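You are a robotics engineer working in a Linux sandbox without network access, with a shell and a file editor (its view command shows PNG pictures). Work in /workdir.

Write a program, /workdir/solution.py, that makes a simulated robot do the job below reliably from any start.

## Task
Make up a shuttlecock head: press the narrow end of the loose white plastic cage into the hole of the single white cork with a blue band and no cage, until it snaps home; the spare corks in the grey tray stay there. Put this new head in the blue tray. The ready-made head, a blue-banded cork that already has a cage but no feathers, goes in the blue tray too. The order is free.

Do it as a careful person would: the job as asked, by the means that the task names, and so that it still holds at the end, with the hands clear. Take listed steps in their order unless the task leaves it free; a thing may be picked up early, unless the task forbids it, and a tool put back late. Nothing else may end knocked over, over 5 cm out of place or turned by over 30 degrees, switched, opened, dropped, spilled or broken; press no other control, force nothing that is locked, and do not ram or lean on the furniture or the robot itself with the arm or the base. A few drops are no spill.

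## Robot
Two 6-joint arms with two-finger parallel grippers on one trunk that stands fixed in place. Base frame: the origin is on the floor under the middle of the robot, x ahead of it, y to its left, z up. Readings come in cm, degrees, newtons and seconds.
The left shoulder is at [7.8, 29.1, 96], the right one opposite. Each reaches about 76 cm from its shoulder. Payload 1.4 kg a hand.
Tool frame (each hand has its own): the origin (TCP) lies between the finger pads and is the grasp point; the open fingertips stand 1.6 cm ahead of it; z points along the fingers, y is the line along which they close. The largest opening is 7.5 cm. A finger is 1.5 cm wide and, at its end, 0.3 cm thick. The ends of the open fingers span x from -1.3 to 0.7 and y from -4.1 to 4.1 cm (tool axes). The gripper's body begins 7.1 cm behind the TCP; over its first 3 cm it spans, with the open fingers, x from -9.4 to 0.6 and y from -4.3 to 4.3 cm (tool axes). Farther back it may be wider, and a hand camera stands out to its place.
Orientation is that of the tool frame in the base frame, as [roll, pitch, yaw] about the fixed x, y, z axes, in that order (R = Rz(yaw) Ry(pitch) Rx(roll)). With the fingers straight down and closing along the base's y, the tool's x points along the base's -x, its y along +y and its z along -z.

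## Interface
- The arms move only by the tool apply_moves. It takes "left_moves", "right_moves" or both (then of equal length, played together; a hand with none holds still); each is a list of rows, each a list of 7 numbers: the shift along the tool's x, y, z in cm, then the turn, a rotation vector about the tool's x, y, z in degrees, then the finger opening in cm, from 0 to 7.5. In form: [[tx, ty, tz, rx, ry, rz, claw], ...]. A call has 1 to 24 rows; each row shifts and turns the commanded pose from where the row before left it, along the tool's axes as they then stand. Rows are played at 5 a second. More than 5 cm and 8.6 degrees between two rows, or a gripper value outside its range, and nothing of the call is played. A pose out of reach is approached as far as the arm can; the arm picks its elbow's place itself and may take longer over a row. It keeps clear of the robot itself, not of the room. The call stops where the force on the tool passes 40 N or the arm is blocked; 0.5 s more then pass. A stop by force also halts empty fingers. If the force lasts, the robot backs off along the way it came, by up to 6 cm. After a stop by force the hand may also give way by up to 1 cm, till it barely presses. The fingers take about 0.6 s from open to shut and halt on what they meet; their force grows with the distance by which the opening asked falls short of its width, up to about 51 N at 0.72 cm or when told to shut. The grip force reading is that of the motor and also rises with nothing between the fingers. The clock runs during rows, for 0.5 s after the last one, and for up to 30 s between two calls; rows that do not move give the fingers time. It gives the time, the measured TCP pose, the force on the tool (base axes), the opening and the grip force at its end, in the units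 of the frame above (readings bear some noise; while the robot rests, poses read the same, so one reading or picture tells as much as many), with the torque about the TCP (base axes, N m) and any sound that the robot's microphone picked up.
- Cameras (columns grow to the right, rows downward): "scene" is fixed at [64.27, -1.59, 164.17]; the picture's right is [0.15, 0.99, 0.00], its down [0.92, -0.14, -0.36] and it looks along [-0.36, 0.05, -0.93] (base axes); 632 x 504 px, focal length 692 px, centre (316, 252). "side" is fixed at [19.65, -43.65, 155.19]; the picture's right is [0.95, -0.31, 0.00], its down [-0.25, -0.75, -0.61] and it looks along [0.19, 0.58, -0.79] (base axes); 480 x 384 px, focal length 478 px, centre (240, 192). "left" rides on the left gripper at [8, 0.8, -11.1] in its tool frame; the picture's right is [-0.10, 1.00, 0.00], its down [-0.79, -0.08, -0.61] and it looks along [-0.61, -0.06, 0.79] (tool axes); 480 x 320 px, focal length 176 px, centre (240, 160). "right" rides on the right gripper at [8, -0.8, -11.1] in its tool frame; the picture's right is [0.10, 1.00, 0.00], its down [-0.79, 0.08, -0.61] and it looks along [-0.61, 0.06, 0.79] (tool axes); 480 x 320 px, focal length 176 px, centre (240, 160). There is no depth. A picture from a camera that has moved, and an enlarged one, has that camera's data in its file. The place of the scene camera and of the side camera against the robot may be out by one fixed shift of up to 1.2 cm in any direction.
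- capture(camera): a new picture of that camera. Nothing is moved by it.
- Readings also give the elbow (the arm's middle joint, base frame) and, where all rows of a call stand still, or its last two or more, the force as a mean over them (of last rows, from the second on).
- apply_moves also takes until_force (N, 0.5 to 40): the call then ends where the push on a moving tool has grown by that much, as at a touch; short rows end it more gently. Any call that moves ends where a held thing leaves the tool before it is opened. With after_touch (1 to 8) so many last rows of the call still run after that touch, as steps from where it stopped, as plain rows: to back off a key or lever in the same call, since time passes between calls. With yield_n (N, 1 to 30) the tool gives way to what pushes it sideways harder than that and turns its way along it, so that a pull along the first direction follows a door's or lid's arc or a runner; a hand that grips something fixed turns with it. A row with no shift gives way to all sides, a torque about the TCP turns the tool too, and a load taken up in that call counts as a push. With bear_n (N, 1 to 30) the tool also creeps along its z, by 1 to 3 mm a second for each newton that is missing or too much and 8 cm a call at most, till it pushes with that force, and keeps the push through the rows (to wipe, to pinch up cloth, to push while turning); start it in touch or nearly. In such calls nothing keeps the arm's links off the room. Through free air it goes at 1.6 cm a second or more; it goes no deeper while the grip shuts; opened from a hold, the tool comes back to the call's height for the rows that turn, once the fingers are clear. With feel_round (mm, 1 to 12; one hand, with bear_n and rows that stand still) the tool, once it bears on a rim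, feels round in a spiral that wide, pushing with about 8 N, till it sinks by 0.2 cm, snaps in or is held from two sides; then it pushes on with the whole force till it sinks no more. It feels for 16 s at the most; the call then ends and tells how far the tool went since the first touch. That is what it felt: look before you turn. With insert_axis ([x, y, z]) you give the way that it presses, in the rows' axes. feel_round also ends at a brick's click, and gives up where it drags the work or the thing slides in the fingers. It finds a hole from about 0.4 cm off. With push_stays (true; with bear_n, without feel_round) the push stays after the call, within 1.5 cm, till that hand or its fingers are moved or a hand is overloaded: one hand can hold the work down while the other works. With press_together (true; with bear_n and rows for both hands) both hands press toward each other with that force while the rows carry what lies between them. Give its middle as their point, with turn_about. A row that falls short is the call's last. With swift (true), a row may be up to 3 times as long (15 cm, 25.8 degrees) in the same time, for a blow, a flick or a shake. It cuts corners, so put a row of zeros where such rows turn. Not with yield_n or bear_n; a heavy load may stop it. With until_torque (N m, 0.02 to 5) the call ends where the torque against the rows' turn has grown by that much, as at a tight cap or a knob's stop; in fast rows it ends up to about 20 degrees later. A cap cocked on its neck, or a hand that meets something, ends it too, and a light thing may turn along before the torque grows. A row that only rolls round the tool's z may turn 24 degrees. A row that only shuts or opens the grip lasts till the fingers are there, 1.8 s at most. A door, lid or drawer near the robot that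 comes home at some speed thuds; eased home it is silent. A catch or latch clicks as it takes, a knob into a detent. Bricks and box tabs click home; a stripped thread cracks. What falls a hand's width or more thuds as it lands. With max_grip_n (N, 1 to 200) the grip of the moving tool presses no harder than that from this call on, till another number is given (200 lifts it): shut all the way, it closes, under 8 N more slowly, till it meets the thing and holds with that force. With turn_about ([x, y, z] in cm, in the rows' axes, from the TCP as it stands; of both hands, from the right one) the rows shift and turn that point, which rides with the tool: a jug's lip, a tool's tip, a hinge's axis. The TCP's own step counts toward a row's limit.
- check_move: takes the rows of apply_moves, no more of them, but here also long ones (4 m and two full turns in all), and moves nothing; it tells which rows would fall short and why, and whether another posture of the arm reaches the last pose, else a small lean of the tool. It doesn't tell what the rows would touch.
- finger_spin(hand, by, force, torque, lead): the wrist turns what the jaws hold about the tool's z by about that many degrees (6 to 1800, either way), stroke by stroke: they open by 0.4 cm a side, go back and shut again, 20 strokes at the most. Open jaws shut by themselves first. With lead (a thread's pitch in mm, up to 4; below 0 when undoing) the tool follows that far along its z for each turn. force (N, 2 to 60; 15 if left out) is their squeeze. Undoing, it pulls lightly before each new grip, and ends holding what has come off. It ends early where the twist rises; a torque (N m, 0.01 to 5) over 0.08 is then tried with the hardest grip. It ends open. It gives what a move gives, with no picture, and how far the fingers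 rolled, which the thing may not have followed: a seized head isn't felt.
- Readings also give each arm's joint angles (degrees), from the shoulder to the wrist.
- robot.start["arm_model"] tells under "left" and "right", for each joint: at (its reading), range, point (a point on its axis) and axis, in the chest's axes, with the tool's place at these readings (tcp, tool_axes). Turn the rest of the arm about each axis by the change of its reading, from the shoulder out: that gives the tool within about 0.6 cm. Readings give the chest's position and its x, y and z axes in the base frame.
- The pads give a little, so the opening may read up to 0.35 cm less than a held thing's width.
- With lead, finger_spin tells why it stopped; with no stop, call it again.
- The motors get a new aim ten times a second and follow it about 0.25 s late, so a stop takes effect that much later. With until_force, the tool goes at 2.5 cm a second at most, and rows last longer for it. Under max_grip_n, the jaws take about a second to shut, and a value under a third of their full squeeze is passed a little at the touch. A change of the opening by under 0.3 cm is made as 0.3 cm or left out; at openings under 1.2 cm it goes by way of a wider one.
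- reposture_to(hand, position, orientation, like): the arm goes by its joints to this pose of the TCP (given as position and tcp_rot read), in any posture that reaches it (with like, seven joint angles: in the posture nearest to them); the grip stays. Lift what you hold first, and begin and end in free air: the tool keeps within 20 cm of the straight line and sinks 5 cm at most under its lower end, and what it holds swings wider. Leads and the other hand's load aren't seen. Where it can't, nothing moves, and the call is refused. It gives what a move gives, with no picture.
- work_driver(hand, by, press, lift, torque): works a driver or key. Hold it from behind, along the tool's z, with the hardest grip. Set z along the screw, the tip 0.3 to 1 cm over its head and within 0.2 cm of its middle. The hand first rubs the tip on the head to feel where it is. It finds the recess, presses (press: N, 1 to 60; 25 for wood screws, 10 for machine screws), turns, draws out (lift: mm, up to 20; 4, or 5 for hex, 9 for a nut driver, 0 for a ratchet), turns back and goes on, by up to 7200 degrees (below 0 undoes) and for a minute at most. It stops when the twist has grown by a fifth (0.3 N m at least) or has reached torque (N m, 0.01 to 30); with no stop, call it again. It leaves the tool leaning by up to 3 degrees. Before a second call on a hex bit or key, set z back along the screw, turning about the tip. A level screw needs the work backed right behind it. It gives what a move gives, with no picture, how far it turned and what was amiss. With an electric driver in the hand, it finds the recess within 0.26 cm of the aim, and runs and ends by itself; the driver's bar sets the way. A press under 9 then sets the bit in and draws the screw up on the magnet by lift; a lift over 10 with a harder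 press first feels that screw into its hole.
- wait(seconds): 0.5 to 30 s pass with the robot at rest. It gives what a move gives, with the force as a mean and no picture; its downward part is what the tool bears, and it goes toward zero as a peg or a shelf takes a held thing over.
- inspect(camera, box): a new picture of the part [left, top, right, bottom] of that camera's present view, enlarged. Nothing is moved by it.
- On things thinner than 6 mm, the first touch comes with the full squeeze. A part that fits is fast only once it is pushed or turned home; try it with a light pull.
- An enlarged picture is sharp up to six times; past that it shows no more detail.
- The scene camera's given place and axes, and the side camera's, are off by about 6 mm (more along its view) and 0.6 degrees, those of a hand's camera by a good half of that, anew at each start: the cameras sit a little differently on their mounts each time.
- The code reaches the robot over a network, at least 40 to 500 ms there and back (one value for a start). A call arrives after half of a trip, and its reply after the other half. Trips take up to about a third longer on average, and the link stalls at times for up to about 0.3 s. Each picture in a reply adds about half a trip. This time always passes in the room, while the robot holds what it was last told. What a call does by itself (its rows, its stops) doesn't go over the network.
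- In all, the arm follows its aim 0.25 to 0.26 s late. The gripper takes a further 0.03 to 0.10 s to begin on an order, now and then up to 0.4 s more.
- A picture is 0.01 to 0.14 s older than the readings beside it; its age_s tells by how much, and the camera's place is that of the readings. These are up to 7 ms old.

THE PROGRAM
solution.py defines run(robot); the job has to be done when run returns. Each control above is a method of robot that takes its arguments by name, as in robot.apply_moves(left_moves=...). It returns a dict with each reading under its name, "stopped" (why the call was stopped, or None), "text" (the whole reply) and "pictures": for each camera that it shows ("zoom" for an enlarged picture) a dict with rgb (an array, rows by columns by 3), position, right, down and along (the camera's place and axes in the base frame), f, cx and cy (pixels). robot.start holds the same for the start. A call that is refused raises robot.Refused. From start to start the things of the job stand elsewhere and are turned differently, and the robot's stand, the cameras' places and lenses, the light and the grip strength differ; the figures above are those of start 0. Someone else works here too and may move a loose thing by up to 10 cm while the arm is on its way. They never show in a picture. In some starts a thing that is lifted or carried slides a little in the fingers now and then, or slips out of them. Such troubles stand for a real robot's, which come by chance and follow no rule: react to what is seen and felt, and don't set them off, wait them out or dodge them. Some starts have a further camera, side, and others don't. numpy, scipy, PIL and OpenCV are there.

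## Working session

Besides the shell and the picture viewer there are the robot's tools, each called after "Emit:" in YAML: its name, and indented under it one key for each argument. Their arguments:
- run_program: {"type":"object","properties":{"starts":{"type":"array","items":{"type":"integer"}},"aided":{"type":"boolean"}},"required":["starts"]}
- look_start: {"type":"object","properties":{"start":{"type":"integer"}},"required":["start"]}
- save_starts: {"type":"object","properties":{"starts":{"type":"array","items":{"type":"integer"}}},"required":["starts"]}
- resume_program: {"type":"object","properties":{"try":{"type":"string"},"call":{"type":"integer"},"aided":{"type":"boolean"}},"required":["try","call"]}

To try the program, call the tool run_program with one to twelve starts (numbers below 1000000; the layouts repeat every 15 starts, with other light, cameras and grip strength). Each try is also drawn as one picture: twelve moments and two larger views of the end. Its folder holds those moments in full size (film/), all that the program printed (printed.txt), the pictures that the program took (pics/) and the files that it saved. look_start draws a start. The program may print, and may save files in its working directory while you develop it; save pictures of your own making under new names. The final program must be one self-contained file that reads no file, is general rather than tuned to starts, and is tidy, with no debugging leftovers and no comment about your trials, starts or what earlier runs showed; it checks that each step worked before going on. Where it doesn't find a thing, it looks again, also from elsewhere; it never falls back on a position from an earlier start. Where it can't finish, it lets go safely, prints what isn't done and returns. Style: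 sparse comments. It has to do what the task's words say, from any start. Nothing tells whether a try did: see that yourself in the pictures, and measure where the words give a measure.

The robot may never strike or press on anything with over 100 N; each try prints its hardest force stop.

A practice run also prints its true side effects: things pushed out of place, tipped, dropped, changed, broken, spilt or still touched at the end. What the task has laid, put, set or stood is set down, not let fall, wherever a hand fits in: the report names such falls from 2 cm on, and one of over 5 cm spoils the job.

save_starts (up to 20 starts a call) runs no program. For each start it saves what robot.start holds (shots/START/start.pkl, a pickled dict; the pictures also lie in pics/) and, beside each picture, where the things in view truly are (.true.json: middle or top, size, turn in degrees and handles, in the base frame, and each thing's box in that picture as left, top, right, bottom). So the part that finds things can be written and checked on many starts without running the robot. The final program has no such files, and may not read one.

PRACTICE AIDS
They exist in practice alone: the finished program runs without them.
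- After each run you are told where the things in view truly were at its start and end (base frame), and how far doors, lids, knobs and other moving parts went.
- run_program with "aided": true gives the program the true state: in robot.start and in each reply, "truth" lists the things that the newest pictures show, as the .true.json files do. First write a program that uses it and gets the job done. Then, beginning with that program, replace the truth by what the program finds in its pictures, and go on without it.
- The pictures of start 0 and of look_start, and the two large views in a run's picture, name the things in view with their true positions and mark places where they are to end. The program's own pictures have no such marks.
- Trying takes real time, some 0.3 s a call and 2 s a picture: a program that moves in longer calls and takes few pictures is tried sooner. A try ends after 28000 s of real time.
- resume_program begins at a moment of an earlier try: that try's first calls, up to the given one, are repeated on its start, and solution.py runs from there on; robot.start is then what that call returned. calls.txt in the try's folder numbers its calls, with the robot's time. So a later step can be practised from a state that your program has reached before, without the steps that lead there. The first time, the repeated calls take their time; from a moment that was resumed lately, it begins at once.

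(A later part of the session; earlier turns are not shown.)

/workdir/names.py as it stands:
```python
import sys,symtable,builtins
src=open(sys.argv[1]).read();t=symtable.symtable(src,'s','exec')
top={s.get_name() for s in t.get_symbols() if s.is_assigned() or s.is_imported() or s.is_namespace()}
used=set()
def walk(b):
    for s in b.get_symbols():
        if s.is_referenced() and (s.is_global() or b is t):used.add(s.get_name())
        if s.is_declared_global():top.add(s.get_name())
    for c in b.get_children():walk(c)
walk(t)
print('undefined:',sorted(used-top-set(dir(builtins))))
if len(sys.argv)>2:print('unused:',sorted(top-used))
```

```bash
OUT=open('log.txt','w');CLOCK=[0];LAST=['']
def fmt(t):
    if isinstance(t,Thing):
        return f"<{t.kind} {t.middle} t{angle(t.axis,UP):.0f} y{bearing(t.axis if t.kind!='tray' else t.R[:,0]):.0f} m{t.match:.2f}>"
    return f'{t:.2f}' if isinstance(t,float) else str(t)
def log(*a): print(*map(fmt,a),file=OUT,flush=True)
def log_move(s,r):
    CLOCK[0]=r['time']
    extra=[l for l in r['text'].split('\n') if not l.startswith(('left_','right_','chest','time')) and 'joints allow' not in l]
    log(f"    [{r['time']:.1f}] {s.side[0]} p{s.p} lag{s.p-s.aim} Fz{r[s.side+'_contact_force'][2]} o{s.opening} {r['stopped'] or ''} {extra or ''}")
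def log_truth(r,names=('blue-banded cork','stalk frame','head cork')):
    s='; '.join(f"{t['name'][:4]} {t['centre']} y{t['yaw']:.0f} t{t['tilt']}" for t in r.get('truth',[]) if t['name'] in names)
    if s and s!=LAST[0]:log('      truth:',s)
    LAST[0]=s or LAST[0]
def finish(job): print('END delivered',job.delivered,'snapped',job.snapped,'t',CLOCK[0])
def proj(p,X):
    d=np.asarray(X,float)-p['position']
    z=d@p['along']
    return np.stack([p['cx']+p['f']*(d@p['right'])/z,p['cy']+p['f']*(d@p['down'])/z],-1)
def things(r,name): return [t for t in r.get('truth',[]) if t['name']==name]
E
sed -i 's/points = points\[points\[:, 2\] < 6\] + flat(places.T).T\[:, None\] if False else /points = /' src/e_plan.py
cat > build.sh <<'E'
cd /workdir
cat src/a_base.py src/c_shapes.py src/d_vision.py src/b_arm.py src/e_plan.py src/f_job.py dev/devlib.py $1 > solution.py; python3 names.py solution.py
E
bash build.sh
cat > fake.py <<'E'
import sys,os,pickle
os.chdir('/workdir/v');exec(open('/workdir/solution.py').read())
class Fake:
    def __init__(s,i):s.start=pickle.load(open(f'/workdir/shots/{i}/start.pkl','rb'))
    def capture(s,camera):return {'pictures':{camera:s.start['pictures'][camera]}}
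    def inspect(s,camera,box):return {'pictures':{'zoom':s.start['pictures'][camera]}}
for i in map(int,sys.argv[1:]):
    j=Job(Fake(i));t0=time.time()
    for c in j.fixed+[a.camera for a in j.arms]:
        j.scan(c)
        if j.complete():break
    print(i,c.name,*map(fmt,j.things),fmt(j.tray),f'{time.time()-t0:.1f}');t0=time.time()
    if not j.complete():continue
    head,cork,cage=(j.found(k)[0] for k in('head','cork','cage'));L,Rt=j.arms
    g=first(grasps(L,head,j.posts(head),range(-15,16,5),lambda g:angle(g.R[:,2],-UP)/20))
    if g:
        L.held=head.seen_from(*g.pose(head));L.aim_R=g.R;pl=j.tray_placing(L,j.tray,np.zeros((0,3)))
        print('   head grasp',turn_of(g.R@FINGERS_DOWN),round(g.depth,2),'place',pl and (pl[0],turn_of(pl[1]@FINGERS_DOWN),round(pl[2],1)),end=' ')
    else:print('   no head grasp',end=' ')
    lean=first(l for l in range(4,17,3) if j.press_pose(L,cork,l) is not None)
    L.held=Thing('head',np.array([0,0,3.4]),np.diag([1.,-1,-1]));pl=j.tray_placing(L,j.tray,np.zeros((0,3)))
    print('press lean',lean,'place',pl and (pl[0],turn_of(pl[1]@FINGERS_DOWN),round(pl[2],1)),'spots',len(j.free_spots(lambda s:0)),f'{time.time()-t0:.1f}')
E
python3 fake.py $(seq 0 14) 2>&1 | sed 's/array//g; s/np.float64//g' | cut -c1-230
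```

```text
undefined: []
0 side <head [58.01 18.26 76.71] t75 y82 m0.92> <cage [45.31 20.36 77.12] t0 y180 m0.89> <cork [52.43  9.77 76.59] t4 y72 m0.93> <tray [ 37.18 -15.89  77.06] t2 y20 m0.93> 4.3
   head grasp [  3.57  -4.18 -98.94] 0.2 place (([ 34.64, -15.04,  77.33]), ([-13.08, -17.05, -74.19]), (1.1)) press lean 7 place (([ 35.48, -16.39,  79.85]), ([ -43.49,  -19.35, -103.35]), (1.7)) spots 25 1.2
1 right <head [57.79 18.05 76.58] t80 y84 m0.92> <cage [45.11 20.19 77.12] t0 y38 m0.83> <tray [ 47.37 -20.07  77.16] t3 y58 m0.93> 14.2
2 right <head [57.08 19.02 76.62] t79 y84 m0.93> <cage [44.6  21.22 77.13] t2 y-85 m0.84> <tray [ 38.83 -11.8   76.78] t0 y148 m0.94> 11.5
3 right <head [56.49 11.34 76.63] t78 y84 m0.90> <cage [44.04 13.23 77.13] t1 y111 m0.83> <tray [ 36.14 -21.82  76.78] t0 y38 m0.94> 14.9
4 right <head [57.71 18.85 76.62] t79 y84 m0.92> <cage [44.98 20.85 77.13] t2 y-129 m0.89> <head [ 42.85 -19.21  78.15] t126 y-67 m0.90> <head [54.51 18.32 76.61] t79 y92 m0.86> <tray [ 39.9  -19.58  76.76] t0 y117 m0.94> 10.9
5 right <head [56.94 20.14 76.66] t77 y84 m0.92> <cage [44.31 22.28 77.14] t3 y-75 m0.87> <tray [ 45.46 -21.    76.79] t0 y46 m0.91> 11.8
6 right <head [63.87 13.48 76.61] t79 y84 m0.91> <cork [45.66 -3.78 76.58] t0 y133 m0.93> <cage [52.58 17.84 76.57] t74 y49 m0.86> <tray [ 55.03 -26.8   76.79] t0 y173 m0.94> 12.4
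   head grasp [ 14.39 -17.03 -98.5 ] 0.98 place None press lean 13 place None spots 25 1.9
7 right <head [53.39 12.86 76.69] t76 y83 m0.93> <cage [40.86 14.81 77.13] t1 y-94 m0.86> <tray [ 32.82 -22.38  76.8 ] t0 y12 m0.94> 10.5
8 right <head [53.3  19.19 76.63] t78 y84 m0.91> <cage [40.69 21.3  77.13] t1 y155 m0.83> <tray [ 45.88 -22.03  76.8 ] t0 y175 m0.94> 12.1
9 side <head [56.39 18.96 76.62] t79 y83 m0.93> <cage [43.68 21.06 77.13] t2 y120 m0.84> <cork [38.87  8.47 76.59] t7 y-100 m0.94> <tray [ 45.38 -14.89  76.82] t0 y160 m0.93> 4.6
   head grasp [ -0.   -0.  -96.9] 0.2 place (([ 46.24, -15.06,  77.12]), ([-11.78, -28.43, -43.95]), (0.8)) press lean 4 place (([ 47.18, -15.37,  79.74]), ([-17.76, -39.93, -68.12]), (1.8)) spots 25 1.4
10 scene <head [57.54 17.1  76.59] t80 y83 m0.94> <cork [46.59 13.62 76.58] t6 y123 m0.95> <cage [45.11 19.25 77.13] t1 y153 m0.88> <tray [ 37.88 -13.9   77.91] t7 y117 m0.92> 3.4
   head grasp [-0.   -0.   82.71] 0.2 place (([ 39.16, -15.67,  80.09]), ([ -7.54, -28.14,  55.27]), (1.4)) press lean 4 place (([ 38.67, -15.61,  81.1 ]), ([-14.78, -38.46, -17.84]), (1.7)) spots 25 1.1
11 right <head [57.32 17.16 76.6 ] t79 y84 m0.94> <tray [ 40.52 -13.06  77.01] t3 y180 m0.96> 9.9
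12 side <head [58.08 12.16 76.61] t79 y83 m0.94> <cage [45.56 14.37 77.12] t0 y143 m0.86> <cork [38.03  5.56 76.58] t3 y-90 m0.93> <tray [ 37.36 -26.94  76.82] t1 y46 m0.94> 5.3
   head grasp [-4.04 -3.5  81.73] 0.23 place (([ 35.53, -27.38,  79.63]), ([-24.31, -36.94, -21.23]), (1.0)) press lean 4 place (([ 37.22, -24.53,  79.78]), ([-15.69, -37.89, -43.12]), (1.8)) spots 25 1.2
13 side <head [57.28 17.15 76.65] t77 y84 m0.91> <cage [44.81 19.12 77.13] t2 y75 m0.87> <cork [34.08  1.55 76.58] t1 y37 m0.94> <tray [ 37.48 -12.25  76.79] t0 y10 m0.94> 7.0
   head grasp [ 0.  0. 84.] 0.2 place (([ 39.33, -12.18,  78.64]), ([  -8.63,  -32.21, -113.75]), (1.5)) press lean 4 place (([ 39.26, -11.82,  79.67]), ([ -6.54, -41.38, -39.54]), (1.7)) spots 25 1.2
14 right <head [58.02 10.57 76.64] t78 y84 m0.90> <cage [43.81  9.43 77.14] t4 y-10 m0.86> <tray [ 47.25 -23.57  76.83] t1 y131 m0.93> 15.5
```

```bash
cd /workdir && ls && wc -l src/*.py dev/*.py && cat build.sh && cat src/a_base.py src/c_shapes.py
```

```text
build.sh
dev
fake.py
mont.py
names.py
pics
runs
sh.sh
shots
solution.py
src
start0
t1.py
t2.py
t3.py
t4.py
t5.py
t6.py
t7.py
t8.py
t9.py
tr.py
v
   70 src/a_base.py
  164 src/b_arm.py
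  115 src/c_shapes.py
  293 src/d_vision.py
  116 src/e_plan.py
  393 src/f_job.py
   22 dev/devlib.py
   23 dev/e1.py
   24 dev/e2.py
   34 dev/e3.py
   46 dev/e4.py
   16 dev/e5.py
   53 dev/e6.py
   64 dev/e7.py
   32 dev/fit0.py
   37 dev/kin.py
   46 dev/lib0.py
   12 dev/util.py
   63 dev/vis0.py
  102 dev/vis1.py
 1725 total
cd /workdir
cat src/a_base.py src/c_shapes.py src/d_vision.py src/b_arm.py src/e_plan.py src/f_job.py dev/devlib.py $1 > solution.py; python3 names.py solution.py
"""Makes up a shuttlecock head and lays it, with the ready-made one, in the blue tray.

Lengths are in cm, angles in degrees and forces in N. A pose is a point and a rotation matrix.
"""
from dataclasses import dataclass
from functools import lru_cache
from itertools import product

import cv2
import numpy as np
from scipy.optimize import least_squares
from scipy.spatial.transform import Rotation

TABLE = 75.0
UP = np.array([0.0, 0.0, 1.0])
FINGERS_DOWN = np.diag([-1.0, 1.0, -1.0])
JOINT_STIFFNESS = np.radians([80, 80, 80, 10, 10, 10])  # N m a degree


class Setback(Exception):
    """A step did not work; the job is taken up again from a fresh look."""


# ---------------------------------------------------------------- geometry

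def norm(v):
    return float(np.linalg.norm(v))


def unit(v):
    return np.asarray(v, float) / max(norm(v), 1e-9)


def flat(v):
    return np.array([v[0], v[1], 0.0])


def heading(degrees):
    return np.array([np.cos(np.radians(degrees)), np.sin(np.radians(degrees)), 0.0])


def bearing(v):
    return float(np.degrees(np.arctan2(v[1], v[0])))


def angle(a, b):
    return float(np.degrees(np.arctan2(norm(np.cross(a, b)), np.dot(a, b))))


def turn(vector):
    return cv2.Rodrigues(np.radians(np.asarray(vector, float)))[0]


def turn_of(R):
    return Rotation.from_matrix(R).as_rotvec(degrees=True)


def swing(a, b):
    """The least rotation that takes direction a to b."""
    axis = np.cross(a, b)
    if norm(axis) < 1e-9:
        axis = np.cross(a, [0.6, 0.8, 0.1])
    return turn(unit(axis) * angle(a, b))


def hand_pose(yaw, lean=0.0, bank=0.0):
    """Fingers down, leaning forward along the yaw and banked to its left."""
    return turn([0, 0, yaw]) @ turn([0, -lean, 0]) @ turn([bank, 0, 0]) @ FINGERS_DOWN


# ---------------------------------------------------------------- shapes
# A part's origin is where cork and cage meet; its z runs from the cork to the cage's wide end.

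G = dict(peg_r=.60, floor_r=1.213, cup_z=.988, cup_r=1.341, ring_z=3.051, ring_r=1.828, top_z=3.419, rib_r0=1.108, rib_r1=1.873, rib_w=.205,
         w_floor=2.6, w_cup=.5, w_ring=1.7, w_rib=1.3, w_lip=.81, w_peg=2.3, lip_w=.142,
         cork_r=1.3, band_r=1.325, band0=.03, band1=.47, tan_r=1.126, hole_r=.587, cork_h=2.3, top_r=1.92)
PEG, RING, CORK = 0.52, 3.25, 2.3
TRAY = np.array([15.0, 11.0, 3.5])
MIDDLE = {"cage": 1.6, "cork": -0.7, "head": 0.7, "tray": 2.0}
HALF = {"cage": 3.1, "cork": 2.1, "head": 4.0, "tray": 11.0}
RESTING = {"cork": (0, 57, 78, 180), "cage": (0, 79, 180), "head": (0, 81, 180)}
PLASTIC, WHITE, BLUE, TAN, HOLE = range(5)
CHROMA = np.array([0.06, 0.07, 0.45, -0.2, -0.12])


def lathe(r0, z0, r1, z1, paint, weight, step, like=None):
    """Samples of a surface of revolution: point, normal times area, plain area, paint."""
    a0, b0, a1, b1 = like or (r0, z0, r1, z1)
    m = int(np.ceil(np.hypot(a1 - a0, b1 - b0) / step))
    rings = []
    for i, t in enumerate((np.arange(m) + 0.5) / m):
        r, z = r0 + t * (r1 - r0), z0 + t * (z1 - z0)
        n = max(4, int(np.ceil(2 * np.pi * (a0 + t * (a1 - a0)) / step)))
        a = (np.arange(n) + 0.38 * i) * 2 * np.pi / n
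        c, s, k = np.cos(a), np.sin(a), weight * 2 * np.pi * r / n / m
        rings.append(np.stack(np.broadcast_arrays(r * c, r * s, z, k * (z1 - z0) * c, k * (z1 - z0) * s, k * (r0 - r1), 0, paint), 1))
    return np.vstack(rings)


def cage_bands(g):
    return [(0,.04,g['floor_r'],.04,PLASTIC,g['w_floor']),(g['peg_r'],-PEG,g['peg_r'],0,PLASTIC,g['w_peg']),(0,-PEG,g['peg_r'],-PEG,PLASTIC,g['w_peg']),
      (g['floor_r'],0,g['cup_r'],g['cup_z'],PLASTIC,g['w_cup']),(g['ring_r'],g['ring_z'],g['top_r'],g['top_z'],PLASTIC,g['w_ring']),
      (g['top_r']-g['lip_w']/2,g['top_z'],g['top_r']+g['lip_w']/2,g['top_z'],PLASTIC,g['w_lip']),
      (g['ring_r']-g['lip_w']/2,g['ring_z'],g['ring_r']+g['lip_w']/2,g['ring_z'],PLASTIC,g['w_lip'])]
def cork_bands(g):
    r=g['cork_r'];a=np.linspace(0,np.pi/2,7);dome=np.stack([r*np.sin(a),-g['cork_h']+r-r*np.cos(a)],1)
    return [(*dome[i],*dome[i+1],WHITE,1) for i in range(6)]+[(r,-g['cork_h']+r,r,-g['band1'],WHITE,1),(g['band_r'],-g['band1'],g['band_r'],-g['band0'],BLUE,1),
            (r,-g['band0'],r,0,WHITE,1),(r,0,g['tan_r'],0,WHITE,1),(g['tan_r'],0,g['hole_r'],0,TAN,1),(g['hole_r'],0,0,0,HOLE,1)]


def ribs(step, g):
    n = int(3.3 / step)
    t = (np.arange(n) + 0.5) / n
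    parts = []
    for a, (out, side) in product(np.arange(8) * np.pi / 4, np.array([(1, 0), (-1, 0), (0, 1), (0, -1)]) * g['rib_w'] / 3):
        r = g['rib_r0'] + t * (g['rib_r1'] - g['rib_r0']) + out
        x, y = r * np.cos(a) - side * np.sin(a), r * np.sin(a) + side * np.cos(a)
        parts.append(np.stack(np.broadcast_arrays(x, y, 3.38 * t, 0, 0, 0, g['w_rib'] * .119 / n, PLASTIC), 1))
    return parts


def block(size, step):
    """Samples of the top and the walls of a box."""
    n = np.ceil(size / step).astype(int)
    faces = []
    for axis, sign in ((0, 1), (0, -1), (1, 1), (1, -1), (2, 1)):
        ticks = [[sign / 2] if i == axis else (np.arange(n[i]) + 0.5) / n[i] - 0.5 for i in range(3)]
        points = (np.stack(np.meshgrid(*ticks), -1).reshape(-1, 3) + UP / 2) * size
        rest = np.r_[np.eye(3)[axis] * sign * np.prod(size) / size[axis] / len(points), 0, BLUE]
        faces.append(np.c_[points, np.tile(rest, (len(points), 1))])
    return faces


def make_shape(kind, step, g=G):
    if kind == "tray":
        return np.vstack(block(TRAY, step))
    parts = []
    if kind != "cork":
        parts += [lathe(*b, step, l[:4]) for b, l in zip(cage_bands(g), cage_bands(G))] + ribs(step, g)
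    if kind != "cage":
        parts += [lathe(*b, step, l[:4]) for b, l in zip(cork_bands(g), cork_bands(G))]
    return np.vstack(parts)


@lru_cache(None)
def shape(kind, step):
    return make_shape(kind, step)


@dataclass(eq=False)
class Thing:
    kind: str
    p: np.ndarray
    R: np.ndarray
    match: float = 0.0

    @property
    def axis(self):
        return self.R[:, 2]

    @property
    def middle(self):
        return self.at(MIDDLE[self.kind])

    def at(self, height):
        return self.p + self.axis * height

    def points(self):
        return shape(self.kind, 0.5)[:, :3] @ self.R.T + self.p

    def bottom(self):
        return float(self.points()[:, 2].min())

    def moved(self, shift, twist=(0, 0, 0)):
        """The same thing shifted, and turned about its middle."""
        R = turn(twist) @ self.R
        return Thing(self.kind, self.middle + shift - R[:, 2] * MIDDLE[self.kind], R, self.match)

    def seen_from(self, p, R):
        return Thing(self.kind, R.T @ (self.p - p), R.T @ self.R, self.match)

    def carried(self, p, R):
        return Thing(self.kind, R @ self.p + p, R @ self.R, self.match)
```

```bash
cd /workdir && cat src/d_vision.py
```

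```text
# ---------------------------------------------------------------- pictures
# Everything is told by its blue-to-yellow tint against the table, which shadows leave alone.

def camera_axes(picture):
    return Rotation.from_matrix(np.array([picture["right"], picture["down"], picture["along"]], float)).as_matrix()


def camera_matrix(picture):
    """Takes a direction in the base frame to a pixel."""
    f = picture["f"]
    return np.array([[f, 0, picture["cx"] - 0.5], [0, f, picture["cy"] - 0.5], [0, 0, 1]]) @ camera_axes(picture)


def resample(picture, homography, size, fine, zone=True):
    """Brightness and blueness, measured against the table, on a grid that the homography maps into the picture."""
    shrink = np.array([[1 / fine, 0, 0.5 / fine - 0.5], [0, 1 / fine, 0.5 / fine - 0.5], [0, 0, 1]])
    image = cv2.warpPerspective(picture["rgb"].astype(np.float32), homography @ shrink, (size * fine, size * fine),
                                flags=cv2.INTER_LINEAR | cv2.WARP_INVERSE_MAP)
    image = cv2.resize(image, (size, size), interpolation=cv2.INTER_AREA) + 0.01
    light = image.mean(2)
    table = (np.abs(image[..., 2] - image[..., 0]) < 0.35 * light) & (light > 5) & zone
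    if table.sum() > 10:
        table &= light > 0.6 * np.percentile(light[table], 80)
        image /= np.median(image[table] / light[table, None], 0) * np.median(light[table])
    else:
        image *= 0
    image = cv2.GaussianBlur(image, (0, 0), 0.9)
    return image.mean(2), image[..., 2] - 0.25 * image[..., 0] - 0.75 * image[..., 1]


def grown(mask, size):
    return cv2.dilate(mask.astype(np.uint8), np.ones((size, size), np.uint8)) > 0


class View:
    """A square cut of a picture, n cells wide, that looks straight at a point."""

    def __init__(self, picture, point, half, n):
        self.eye = np.array(picture["position"], float)
        ray, camera = unit(point - self.eye), camera_axes(picture)
        right = unit(np.cross(camera[1], ray))
        self.axes = np.array([right, np.cross(ray, right), ray])
        self.n, self.cell = n, 2 * half / n
        self.f = norm(point - self.eye) / self.cell
        fine = int(np.clip(np.ceil(picture["f"] / self.f / max(camera[2] @ ray, 0.3)), 1, 6))
        rays = np.array([[1, 0, (1 - n) / 2], [0, 1, (1 - n) / 2], [0, 0, self.f]])
        self.light, self.blue = resample(picture, camera_matrix(picture) @ self.axes.T @ rays, n, fine)
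        self.chroma = self.blue / np.maximum(self.light, 0.4)
        self.grey = np.abs(self.chroma) < 0.13
        self.clear = ~grown((self.light < 0.4) & self.grey, 5 if n > 45 else 3)

    def render(self, thing):
        """How much of each cell each paint covers."""
        samples, n = shape(thing.kind, round(0.7 * self.cell, 2)), self.n
        rays = samples[:, :3] @ thing.R.T + thing.p - self.eye
        local = rays @ self.axes.T
        facing = -np.einsum("ij,ij->i", samples[:, 3:6] @ thing.R.T, rays) / local[:, 2]
        paint = samples[:, 7].astype(int)
        area = (np.where(paint == PLASTIC, np.abs(facing), np.maximum(facing, 0)) + samples[:, 6]) * (self.f / local[:, 2]) ** 2
        place = np.clip(local[:, :2] / local[:, 2:] * self.f + (n + 1) / 2, 0, n + 0.999)
        cell = place.astype(int)
        u, v = (place - cell).T
        at = (cell[:, 1] * (n + 2) + cell[:, 0]) * 5 + paint
        cover = np.bincount(np.r_[at, at + 5, at + 5 * (n + 2), at + 5 * (n + 3)],
                            np.tile(area, 4) * np.r_[(1 - u) * (1 - v), u * (1 - v), (1 - u) * v, u * v], 5 * (n + 2) ** 2)
        cover = cover.reshape(n + 2, n + 2, 5)[1:-1, 1:-1].astype(np.float32)
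        cover[..., PLASTIC] = 1 - np.exp(-cover[..., PLASTIC])
        return cv2.GaussianBlur(cover, (0, 0), 0.9)


def expected_blue(cover):
    plastic = cover[..., PLASTIC]
    return CHROMA[PLASTIC] * plastic + (cover[..., 1:] @ CHROMA[1:]) * (1 - 0.6 * plastic)


def squashed(blue):
    return np.arcsinh(blue / 0.06).astype(np.float32)


def misfit_of(view, kind, other):
    """A function that gives the cell by cell misfit of a pose, with the colours fitted as well."""
    front = view.render(other) if other else np.zeros((view.n, view.n, 5))
    use = view.clear.copy()
    if kind == "cage":
        use &= ~grown(~view.grey, 3) & (front[..., 1:].sum(2) < 0.1)
    if kind == "tray":
        use &= ~grown(front.sum(2) > 0.1, 3)
    u, v = np.indices(use.shape)[:, use] / view.n - 0.5
    one = np.ones(len(u))

    def regress(columns, values, prior, firmness):
        A, prior = np.column_stack(columns), np.array(prior, float)
        return A @ (prior + np.linalg.solve(A.T @ A + np.diag(firmness), A.T @ (values - A @ prior))) - values

    def misfit(thing):
        cover = view.render(thing)[use]
        if kind == "tray":
            return (cover[:, BLUE] - np.clip(view.chroma[use] / 0.45 - 0.15, 0, 1)) / 0.15
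        if kind == "cage":
            return regress([cover[:, PLASTIC], one, u, v], view.chroma[use], [CHROMA[PLASTIC], 0, 0, 0], [view.n ** 2 / 50, .1, .1, .1]) / 0.01
        plastic = np.maximum(cover[:, PLASTIC], front[use][:, PLASTIC])
        bare, veiled = cover[:, 1:] * (1 - plastic[:, None]), cover[:, 2:] * plastic[:, None]
        return regress([plastic, bare, veiled, bare[:, 1] * u, bare[:, 1] * v, one], view.blue[use],
                       [*CHROMA, *(0.2 * CHROMA[2:]), 0, 0, 0], np.full(11, 0.3)) / 0.025

    return misfit, use


def fit(picture, thing, levels=((28, 0.6), (50, 0.3), (100, 0.0)), other=None):
    """Refines a pose from coarse to fine, and scores how well it matches the picture (1 at best)."""
    for n, spare in levels:
        view = View(picture, thing.middle, HALF[thing.kind] + spare, n)
        misfit, use = misfit_of(view, thing.kind, other)
        firm = np.eye(3) * (3 if n <= 50 else 0.3)
        if thing.kind == "cork":
            firm += 100 * np.outer(thing.axis, thing.axis)
        if thing.kind == "tray":
            firm = np.diag([60, 60, 1])

        def residual(x, start=thing):
            return np.r_[misfit(start.moved(x[:3], 25 * x[3:])), firm @ x[3:], x[:3] * (0.5, 0.5, 4 if start.kind == "tray" else 0.5)]

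        def slopes(x):
            h = 0.4 * view.cell / (4 if thing.kind == "tray" else 1)
            return np.stack([(residual(x + e) - residual(x - e)) / (2 * h) for e in h * np.eye(6)], 1)

        x = least_squares(residual, np.zeros(6), slopes, loss="soft_l1", max_nfev=12, ftol=1e-4).x
        thing = thing.moved(x[:3], 25 * x[3:])
    cover = view.render(thing)
    body = cover.sum(2) > 0.15
    near = use & grown(body, 2 * int(0.12 * n / 2) + 1)
    thing.match = 0.0
    if (view.clear & body).sum() < 0.6 * max(body.sum(), 20) or near.sum() < 20:
        return thing
    if thing.kind == "tray":
        thing.match = 1 - float(np.sqrt(np.mean((0.15 * misfit(thing)) ** 2)))
        return thing
    if other and thing.kind == "cork":
        cover += view.render(other)
    drawn, seen = squashed(expected_blue(cover)[near]), squashed(view.blue[near])
    thing.match = float(np.nan_to_num(np.corrcoef(drawn, seen)[0, 1]))
    band = cover[near][:, BLUE] * (1 - cover[near][:, PLASTIC])
    if band.max() > 0.5 and band @ view.blue[near] < 0.13 * band @ band:
        thing.match *= 0.5
    return thing


def resting_poses(kind, place):
    for tilt in RESTING[kind]:
        for yaw in range(0, 360, 20) if tilt % 180 else (0,):
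            thing = Thing(kind, np.zeros(3), turn([0, 0, yaw]) @ turn([0, tilt, 0]))
            yield thing.moved(flat(place - thing.middle) + UP * (place[2] - thing.bottom()))


def recognise(picture, place, reach=3.0):
    """The part and resting pose that best explain the picture round a place on the table."""
    view = View(picture, place + 1.5 * UP, 4.2 + reach, int((4.2 + reach) * 6))
    seen, clear = squashed(view.blue) * view.clear, view.clear.astype(np.float32)
    pad = int(reach / view.cell)
    best, best_gain = None, 0.0
    for kind in RESTING:
        for thing in resting_poses(kind, place):
            drawn = squashed(expected_blue(view.render(thing)))[pad:-pad, pad:-pad]
            gain = 2 * cv2.matchTemplate(seen, drawn, cv2.TM_CCORR) - cv2.matchTemplate(clear, drawn ** 2, cv2.TM_CCORR)
            _, top, _, (u, v) = cv2.minMaxLoc(gain)
            if top > best_gain:
                ray = thing.middle - view.eye + view.cell * (view.axes[0] * (u - pad) + view.axes[1] * (v - pad))
                best, best_gain = thing.moved(view.eye + ray * (thing.middle[2] - view.eye[2]) / ray[2] - thing.middle), top
    return best


def onto_table(picture, thing):
    """Slides a thing along the line of sight until it rests on the table."""
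    ray = thing.middle - picture["position"]
    return thing.moved(ray * (TABLE - thing.bottom()) / ray[2])


class Plan:
    """A picture redrawn as a map of a level plane over the table."""
    corner, cell, n = np.array([-10.0, -55.0]), 0.25, 440

    def __init__(self, picture, height):
        grid = np.array([[self.cell, 0, self.corner[0]], [0, self.cell, self.corner[1]], [0, 0, height]])
        grid[:, 2] -= picture["position"]
        homography = camera_matrix(picture) @ grid
        v, u = np.indices((self.n, self.n))
        self.light, blue = resample(picture, homography, self.n, 2, np.abs(self.corner[0] + self.cell * u - 52) < 18)
        self.light[homography[2, 0] * u + homography[2, 1] * v + homography[2, 2] < 3] = 0
        self.chroma = blue / np.maximum(self.light, 0.4) * (self.light > 0)

    def place(self, u, v):
        return np.r_[self.corner + self.cell * np.array([u, v]), TABLE]

    def spots(self):
        """Places of small things that stand out from the table, the plainest first."""
        hidden = grown((self.light < 0.4) & (np.abs(self.chroma) < 0.13), 3)
        level = np.clip(self.chroma * 500 + 128, 0, 255).astype(np.uint8)
        ground = (cv2.medianBlur(level, 41) - 128.0) / 500
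        offset = cv2.GaussianBlur(np.clip(self.chroma - ground, -0.15, 0.15) * ~hidden, (0, 0), 1.5)
        score = cv2.GaussianBlur(np.abs(offset) * (np.abs(ground) < 0.035), (0, 0), 4.5)
        v, u = np.nonzero((score > 0.011) & (score >= cv2.dilate(score, np.ones((11, 11)))))
        return [self.place(u[i], v[i]) for i in np.argsort(-score[v, u])]

    def room(self):
        """How far each cell lies from anything that is not plain table."""
        plain = (np.abs(cv2.GaussianBlur(self.chroma, (0, 0), 2)) < 0.025) & (self.light > 0.4)
        return cv2.distanceTransform(plain.astype(np.uint8), cv2.DIST_L2, 5) * self.cell


def find_trays(picture):
    """Rough poses of the large blue patches in a picture."""
    rim, foot = Plan(picture, TABLE + TRAY[2]), Plan(picture, TABLE)
    mask = ((rim.chroma > 0.25) & (foot.chroma > 0.25)).astype(np.uint8)
    trays = []
    for outline in cv2.findContours(cv2.morphologyEx(mask, cv2.MORPH_OPEN, np.ones((5, 5))), cv2.RETR_EXTERNAL, cv2.CHAIN_APPROX_SIMPLE)[0]:
        if 0.3 < cv2.contourArea(outline) * rim.cell ** 2 / (TRAY[0] * TRAY[1]) < 1.5:
            centre, _, yaw = cv2.minAreaRect(outline)
            trays += [Thing("tray", rim.place(*centre), turn([0, 0, yaw + quarter])) for quarter in (0, 90)]
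    return trays


def tray_contents(picture, tray):
    """The cells (points in the tray's frame) that something white covers in the tray."""
    plan = Plan(picture, tray.p[2] + 1.6)
    v, u = np.nonzero((plan.light > 0.55) & (plan.chroma < 0.3))
    cells = (np.c_[plan.corner + plan.cell * np.c_[u, v], np.zeros(len(u))] - flat(tray.p)) @ tray.R
    return cells[(np.abs(cells[:, :2]) < TRAY[:2] / 2 - 1.0).all(1)]


class Camera:
    """A fixed camera, or that of an arm, whose place on its mount is then corrected by the fingertips."""

    def __init__(self, robot, name, arm=None):
        self.robot, self.name, self.arm = robot, name, arm
        self.first, self.offsets = robot.start["pictures"][name], []
        if arm:
            self.mount, self.mount_axes = arm.R.T @ (self.first["position"] - arm.p), camera_axes(self.first) @ arm.R

    def corrected(self, picture):
        if not self.arm:
            return picture
        self.arm.R = camera_axes(picture).T @ self.mount_axes
        self.arm.p = picture["position"] - self.arm.R @ self.mount
        offset = np.median(self.offsets, 0) if self.offsets else np.zeros(3)
        return {**picture, "position": picture["position"] + self.arm.R @ offset}

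    def calibrate(self, picture):
        sights, misses = [], []
        for side in (-1, 1):
            tip = self.arm.p + self.arm.R @ [0.7, side * (self.arm.opening / 2 + 0.04), 1.6]
            view = View(picture, tip, 1.4, 70)
            labels = cv2.connectedComponents((view.light < 0.55).astype(np.uint8))[1]
            finger = labels == np.bincount(labels[-1][labels[-1] > 0], minlength=1).argmax()
            top = int(finger.any(1).argmax())
            if finger.mean() > 0.4 or not 6 < top < 58 or finger[top:top + 10].sum(1).max() > 16:
                return
            edge = np.mean([np.nonzero(row)[0][0 if side > 0 else -1] for row in finger[top + 4:top + 10]])
            ray = unit(view.axes.T @ [edge - 34.5, top - 34.5, view.f])
            sights.append(np.eye(3) - np.outer(ray, ray))
            misses.append(sights[-1] @ (tip - picture["position"]))
        offset, residue = np.linalg.lstsq(np.vstack(sights), np.concatenate(misses), rcond=None)[:2]
        if residue.sum() < 0.12 ** 2 and norm(offset) < 1.6:
            self.offsets.append(self.arm.R.T @ offset)

    def whole(self):
        reply = self.robot.capture(camera=self.name)
        log_truth(reply) #DEV
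        picture = reply["pictures"][self.name]
        if self.arm and self.arm.opening > 7.2:
            self.corrected(picture)
            self.calibrate(picture)
        return self.corrected(picture)

    def close_up(self, point, half):
        """An enlarged picture that shows half cm to each side of a point."""
        now = self.first
        if self.arm:
            now = {**now, **dict(zip(("right", "down", "along"), self.mount_axes @ self.arm.R.T)), "position": self.arm.p + self.arm.R @ self.mount}
        ray = point - now["position"]
        right = unit(np.cross(now["down"], ray))
        corners = np.array([ray + half * (a * right + b * unit(np.cross(ray, right))) for a in (-1, 1) for b in (-1, 1)])
        corners = corners @ camera_matrix(now).T
        pixels = corners[:, :2] / np.maximum(corners[:, 2:], 0.1)
        full = np.array(now["rgb"].shape[1::-1])
        size = full * np.clip((np.ptp(pixels, axis=0) / full).max(), 1 / 6, 1)
        if size[0] > 0.85 * full[0]:
            return self.whole()
        low = np.clip((pixels.min(0) + pixels.max(0) - size) / 2, 0, full - size)
        reply = self.robot.inspect(camera=self.name, box=[int(v) for v in (*low, *(low + size))])
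        log_truth(reply) #DEV
        return self.corrected(reply["pictures"]["zoom"])
```

```bash
cd /workdir && cat src/b_arm.py src/e_plan.py
```

```text
# ---------------------------------------------------------------- arms

@lru_cache(None)
def hand_points(opening):
    """Points on the fingers, the gripper's body and its camera, in the tool's frame."""
    points = [(x, y, z) for x in (-9.4, -4.5, 0.6) for y in (-5, 0, 5) for z in (-7.1, -10)]
    points += [(8 + x, y, -11.1 + z) for x in (-2, 2) for y in (-3, 3) for z in (-2, 1)]
    for back, side, t in product((0, 0.8, 1.6, 2.5, 3.5, 5, 7), (-1, 1), (0, 0.33, 0.67, 1)):
        points += [(0.75 - t * (1.5 + back), side * (opening / 2 + thick), 1.6 - back) for thick in (0, 0.3 + 0.2 * back)]
    return np.array(points)


class Chain:
    """Kinematics of one arm in the base frame."""

    def __init__(self, start, side):
        m = start["arm_model"][side]
        chest, origin = np.array(start["chest axes"], float).T, np.array(start["chest position"], float)
        used = [i for i, (low, high) in enumerate(m["range"]) if high > low]
        self.q0 = np.array(m["at"], float)[used]
        self.low, self.high = np.array(m["range"], float)[used].T
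        self.points = np.array(m["point"], float)[used] @ chest.T + origin
        self.axes = np.array([unit(chest @ np.array(m["axis"][i], float)) for i in used])
        self.p0 = chest @ np.array(m["tcp"], float) + origin
        self.R0 = Rotation.from_matrix(chest @ np.array(m["tool_axes"], float).T).as_matrix()
        self.shoulder = flat(self.points[0])

    def forward(self, q):
        """The tool's pose, and its rates per degree of each joint."""
        R, shift, points, axes = np.eye(3), np.zeros(3), [], []
        for axis, point, change in zip(self.axes, self.points, q - self.q0):
            points.append(R @ point + shift)
            axes.append(R @ axis)
            R = R @ turn(axis * change)
            shift = points[-1] - R @ point
        p, axes = R @ self.p0 + shift, np.array(axes)
        return p, R @ self.R0, np.vstack([np.radians(np.cross(axes, p - np.array(points))).T, axes.T])

    def inverse(self, p, R):
        """Joint angles for a pose, and how far they stay from their ends (below 0: out of reach)."""
        q = np.array([-bearing(p - self.shoulder), 45, 95, 50, 90, 0.0])
        _, seed, rates = self.forward(q)
        q[5] = turn_of(swing(R[:, 2], seed[:, 2]) @ R @ seed.T) @ rates[3:, 5]
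        for _ in range(14):
            p1, R1, rates = self.forward(q)
            miss = np.r_[p - p1, turn_of(R @ R1.T)]
            if np.abs(miss).max() < 0.005:
                return q, float(min((q - self.low).min(), (self.high - q).min(), q[2] - 18))
            step = np.linalg.solve(rates.T @ rates + 1e-5 * np.eye(6), rates.T @ miss)
            q += step * min(1, 25 / np.abs(step).max())
            q[2] = max(q[2], 3.0)
        return q, -99.0

    def reaches(self, p, R, margin=2.0):
        return norm(flat(p) - self.shoulder) < 74 and self.inverse(p, R)[1] >= margin

    def nearest(self, p, R):
        """The point itself, or else the first one within reach on the way to the middle of the arm's range."""
        middle = self.shoulder + 32 * unit(flat(p) - self.shoulder) + UP * min(p[2], TABLE + 22)
        for point in np.linspace(p, middle, int(2 * norm(middle - p)) + 2):
            if self.reaches(point, R, 0.3):
                return point
        raise Setback("a pose is out of reach")


class Arm:
    """One arm, with its measured pose (p, R) and its commanded pose (aim, aim_R)."""

    def __init__(self, robot, side):
        self.robot, self.side, self.chain = robot, side, Chain(robot.start, side)
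        self.heard, self.held, self.level = [], None, TABLE
        self.note(robot.start)
        self.aim, self.aim_R, self.claw = self.p, self.R, min(7.5, round(self.opening, 1))
        self.camera = Camera(robot, side, self)

    def note(self, reply):
        self.p = np.array(reply[self.side + "_position"], float)
        self.R = Rotation.from_euler("xyz", reply[self.side + "_tcp_rot"], degrees=True).as_matrix()
        self.opening = reply[self.side + "_opening"]
        self.heard += [line for line in reply["text"].splitlines() if line.startswith("heard")]
        self.reply = reply #DEV

    def play(self, poses, claw=None, hold=0, **options):
        """Runs through the poses, one a row."""
        self.claw = self.claw if claw is None else claw
        rows = []
        for p, R in poses:
            rows.append([*map(float, self.aim_R.T @ (p - self.aim)), *map(float, turn_of(self.aim_R.T @ R)), self.claw])
            self.aim, self.aim_R = p, R
        rows += [[0, 0, 0, 0, 0, 0, self.claw]] * hold
        for i in range(0, len(rows), 24):
            reply = self.robot.apply_moves(**{self.side + "_moves": rows[i:i + 24]}, **options)
            self.note(reply)
            log_move(self, reply) #DEV
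            if reply["stopped"] or "out of reach" in reply["text"]:
                self.aim, self.aim_R = self.p, self.R
                raise Setback(f"the {self.side} arm stopped: {reply['stopped'] or 'out of reach'}")

    def nudge(self, shift, twist=(0, 0, 0), step=1.5, **options):
        R = turn(twist) @ self.aim_R
        self.follow([(self.chain.nearest(self.aim + shift, R), R)], step, **options)

    def settle(self, p, R, near=0.12, tries=4):
        """Corrects the command until the measured pose is the wanted one."""
        for _ in range(tries):
            if norm(p - self.p) < near and norm(turn_of(R @ self.R.T)) < 1.0:
                break
            self.nudge(0.7 * (p - self.p), 0.7 * turn_of(R @ self.R.T))

    def travel(self, p, R, level, **options):
        """A long move by way of the joints, with the hand and its load kept above a level."""
        points = np.vstack([hand_points(self.claw)] + ([self.held.points()] if self.held else []))
        p, q = self.chain.nearest(p, R), self.chain.inverse(self.aim, self.aim_R)[0]
        change = self.chain.inverse(p, R)[0] - q
        n = int(max(norm(p - self.aim) / 2.2, np.abs(change).max() / 5)) + 2
        poses = []
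        for t in np.arange(1, n) / n:
            point, axes, _ = self.chain.forward(q + t * change)
            lowest = min(level - (points @ axes[2]).min(), self.aim[2] + 2.5 * t * n, p[2] + 2.5 * (1 - t) * n)
            point[2] = max(lowest, self.aim[2] + t * (p[2] - self.aim[2]))
            poses.append((self.chain.nearest(point, axes), axes))
        self.follow(poses + [(p, R)], **options)

    def follow(self, poses, step=3.0, **options):
        """Runs through the poses in straight lines, cut into rows."""
        rows, (p0, R0) = [], (self.aim, self.aim_R)
        for p, R in poses:
            twist = turn_of(R @ R0.T)
            n = int(max(norm(p - p0) / step, norm(twist) / min(4 * step, 8))) + 1
            rows += [(p0 + (p - p0) * t, turn(twist * t) @ R0) for t in np.arange(1, n + 1) / n]
            p0, R0 = p, R
        self.play(rows, **options)

    def creep(self, tip, shift):
        """Shifts a point of the tool with the elbow still, so that it does not skid outward when it meets something."""
        q = self.chain.inverse(self.aim, self.aim_R)[0]
        _, R, rates = self.chain.forward(q)
        rates = rates[:3] + np.radians(np.cross(rates[3:].T, R @ tip).T)
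        q[[0, 1, 3]] += np.linalg.solve(rates[:, [0, 1, 3]], shift)
        self.follow([self.chain.forward(q)[:2]], step=0.4)

    def feel_down(self, tip, way, most, step=0.25):
        """Lowers a point of the tool along a line until it is held up; tells whether it was."""
        start, lags = self.p + self.R @ tip, []
        for _ in range(int(most / step) + 4):
            gone = self.p + self.R @ tip - start
            lags.append((self.aim - self.p) @ way)
            if lags[-1] > min(max(0.5, min(lags)) + 0.6, max(0.5, np.median(lags[:3])) + 0.5):
                return True
            if gone @ way > most:
                break
            self.creep(tip, way * step - 0.5 * (gone - way * (gone @ way)))
        return False

    def grip(self, force):
        self.play([], claw=0.0, hold=7, max_grip_n=force)

    def loaded(self, q, tip, force):
        """The command under which the soft joints stay at q while the point tip of the tool pushes with this force."""
        _, R, rates = self.chain.forward(q)
        torque = (np.degrees(rates[:3]).T @ force + rates[3:].T @ np.cross(R @ tip, force)) / 100
        return self.chain.forward(q + torque / JOINT_STIFFNESS)[:2]


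# ---------------------------------------------------------------- planning

GRIP_AT = {"cork": -0.55, "cage": RING, "head": RING - 0.1}
WIDTH = {"cork": 2.65, "cage": 3.85, "head": 3.85}
SQUEEZE = {"cork": 15, "cage": 200, "head": 30}
SPARE = 1.8  # how much wider than a thing the fingers open
PAD = -0.2  # the middle of the pads on the tool's x


def tilt(thing):
    return angle(thing.axis, UP)


def upright(thing):
    return tilt(thing) < 20


def posts_of(thing):
    """Upright cylinders (x, y, radius, height) that enclose a thing."""
    if thing.kind == "tray":
        rim = [(a, b) for a in np.linspace(-1, 1, 9) for b in np.linspace(-1, 1, 7) if max(abs(a), abs(b)) == 1]
        return [(*(thing.p + thing.R[:, :2] @ (edge * (TRAY[:2] / 2 - 0.7)))[:2], 1.0, TRAY[2]) for edge in np.array(rim)]
    parts = {"cork": [(-1, 1.4)], "cage": [(0.5, 1.4), (2.6, 2.0)], "head": [(-1, 1.4), (0.8, 1.4), (2.6, 2.0)]}[thing.kind]
    return [(*thing.at(z)[:2], r, thing.points()[:, 2].max() - thing.bottom()) for z, r in parts]


def clearance(points, posts):
    """The least gap between points (heights from the table) and posts, over the last axis of points."""
    gap = np.full(points.shape[:-2], 9.0)
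    for x, y, radius, height in posts:
        beside = np.hypot(points[..., 0] - x, points[..., 1] - y) - radius
        gap = np.minimum(gap, np.maximum(beside, points[..., 2] - height).min(-1))
    return gap


def carry_height(a, b, posts):
    """How high the bottom of a load has to be on the way from a to b."""
    way = np.linspace(a[:2], b[:2], 30)
    return 1.5 + max([0.3] + [h for x, y, r, h in posts if np.hypot(*(way - (x, y)).T).min() < r + 5 + 0.08 * norm(b - a)])


@dataclass
class Grasp:
    R: np.ndarray
    height: float  # the place on the thing's axis
    depth: float  # where that place lies on the tool's z

    def pose(self, thing):
        across = self.R[:, 1]
        R = swing(across, across - thing.axis * (across @ thing.axis)) @ self.R
        return thing.at(self.height) - R @ [PAD, 0, self.depth], R


def way_out(R):
    """The direction nearest to straight up in which open fingers leave a thing."""
    return unit(UP - R[:, 1] * R[2, 1])


def grasps(arm, thing, posts, leans, cost):
    """The grasps of a thing that the arm reaches, the best first."""
    points, found = hand_points(WIDTH[thing.kind] + SPARE), []
    posts = [post for post in posts if norm(thing.p[:2] - post[:2]) < 16]
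    level = unit(np.cross(thing.axis, UP)) if tilt(thing) % 179 > 20 else unit(np.cross(thing.axis, thing.p - arm.chain.shoulder))
    for spin, lean in product(range(0, 360, 15 if upright(thing) else 5), leans):
        across = turn(thing.axis * spin) @ level
        if abs(across[2]) > 0.45:
            continue
        down = -unit(UP - across * across[2])
        R = turn(across * -lean) @ np.column_stack([np.cross(across, down), across, down])
        grasp = Grasp(R, GRIP_AT[thing.kind], 0.2)
        low = grasp.pose(thing)[0][2] + (points @ R[2]).min() - thing.bottom()
        grasp.depth += max(0, 0.45 - low) / -R[2, 2]
        if grasp.depth < 1.1:
            gap = clearance(points @ R.T + grasp.pose(thing)[0] - UP * thing.bottom(), posts)
            sideways = angle(flat(-R[:, 0]), flat(thing.p) - arm.chain.shoulder)
            found.append((cost(grasp) + 2 * grasp.depth + 4 * abs(across[2]) + sideways / 150 + 3 * max(0, 1.5 - gap), grasp))
    for _, grasp in sorted(found, key=lambda pair: pair[0]):
        p, R = grasp.pose(thing)
        if arm.chain.reaches(p, R, 6) and arm.chain.reaches(p + 3 * way_out(R), R, 3):
            yield grasp


def stances(held, standing):
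    """Orientations of the hand in which its load stands upright, or else is near enough to lying to be let go."""
    if standing:
        R = swing(FINGERS_DOWN @ held.axis, UP) @ FINGERS_DOWN
        return [turn([0, 0, yaw]) @ R for yaw in range(0, 360, 15)]
    poses = [hand_pose(0, lean, bank) for lean in range(-40, 50, 10) for bank in (-20, -10, 0, 10, 20)]
    off = [abs(angle(R @ held.axis, UP) - 80) for R in poses]
    return [turn([0, 0, yaw]) @ R for R, miss in zip(poses, off) if miss < max(42, min(off) + 5) for yaw in range(0, 360, 15)]


def placings(arm, held, spots, posts, standing=False, tray=None):
    """Poses of the hand that bring its load to rest on one of the spots (point, cost), the best first, each with its gap."""
    hand, found = hand_points(WIDTH[held.kind] + SPARE), []
    load = held.points()[::7]
    places, costs = np.array([spot for spot, _ in spots]), np.array([cost for _, cost in spots])
    for R in stances(held, standing):
        origin = -flat(R @ held.middle) - UP * (held.points() @ R[2]).min()
        points = np.vstack([hand, load]) @ R.T + origin
        digs = max(0, 0.2 - points[:len(hand), 2].min())
        points = points[points[:, 2] < 6] + (places * (1, 1, 0))[:, None]
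        gap = clearance(points, posts)
        if tray:
            inside = (TRAY[:2] / 2 - 0.4 - np.abs((points - flat(tray.p)) @ tray.R[:, :2])).min(-1)
            gap = np.minimum(gap, np.maximum(inside, points[..., 2] - TRAY[2]).min(-1))
        topple = 0 if standing else abs(angle(R @ held.axis, UP) - 80) / 30
        cost = costs + 4 * np.maximum(0, 1.6 - gap) + 4 * digs + topple + angle(R[:, 2], -UP) / 60 + norm(turn_of(R @ arm.aim_R.T)) / 150
        if digs < (0.2 if standing else 0.9):
            found += [(cost[i], places[i] + origin + UP * digs, R, gap[i]) for i in range(len(places))]
    for _, p, R, gap in sorted(found, key=lambda entry: entry[0]):
        wrist = norm(flat(p + R @ [-4.4, 0, -16.6]) - arm.chain.shoulder)
        if wrist < 56 and arm.chain.reaches(p, R, 6) and arm.chain.reaches(p + UP * (5.0 if tray else 2.5), R, 2):
            yield p, R, gap
```

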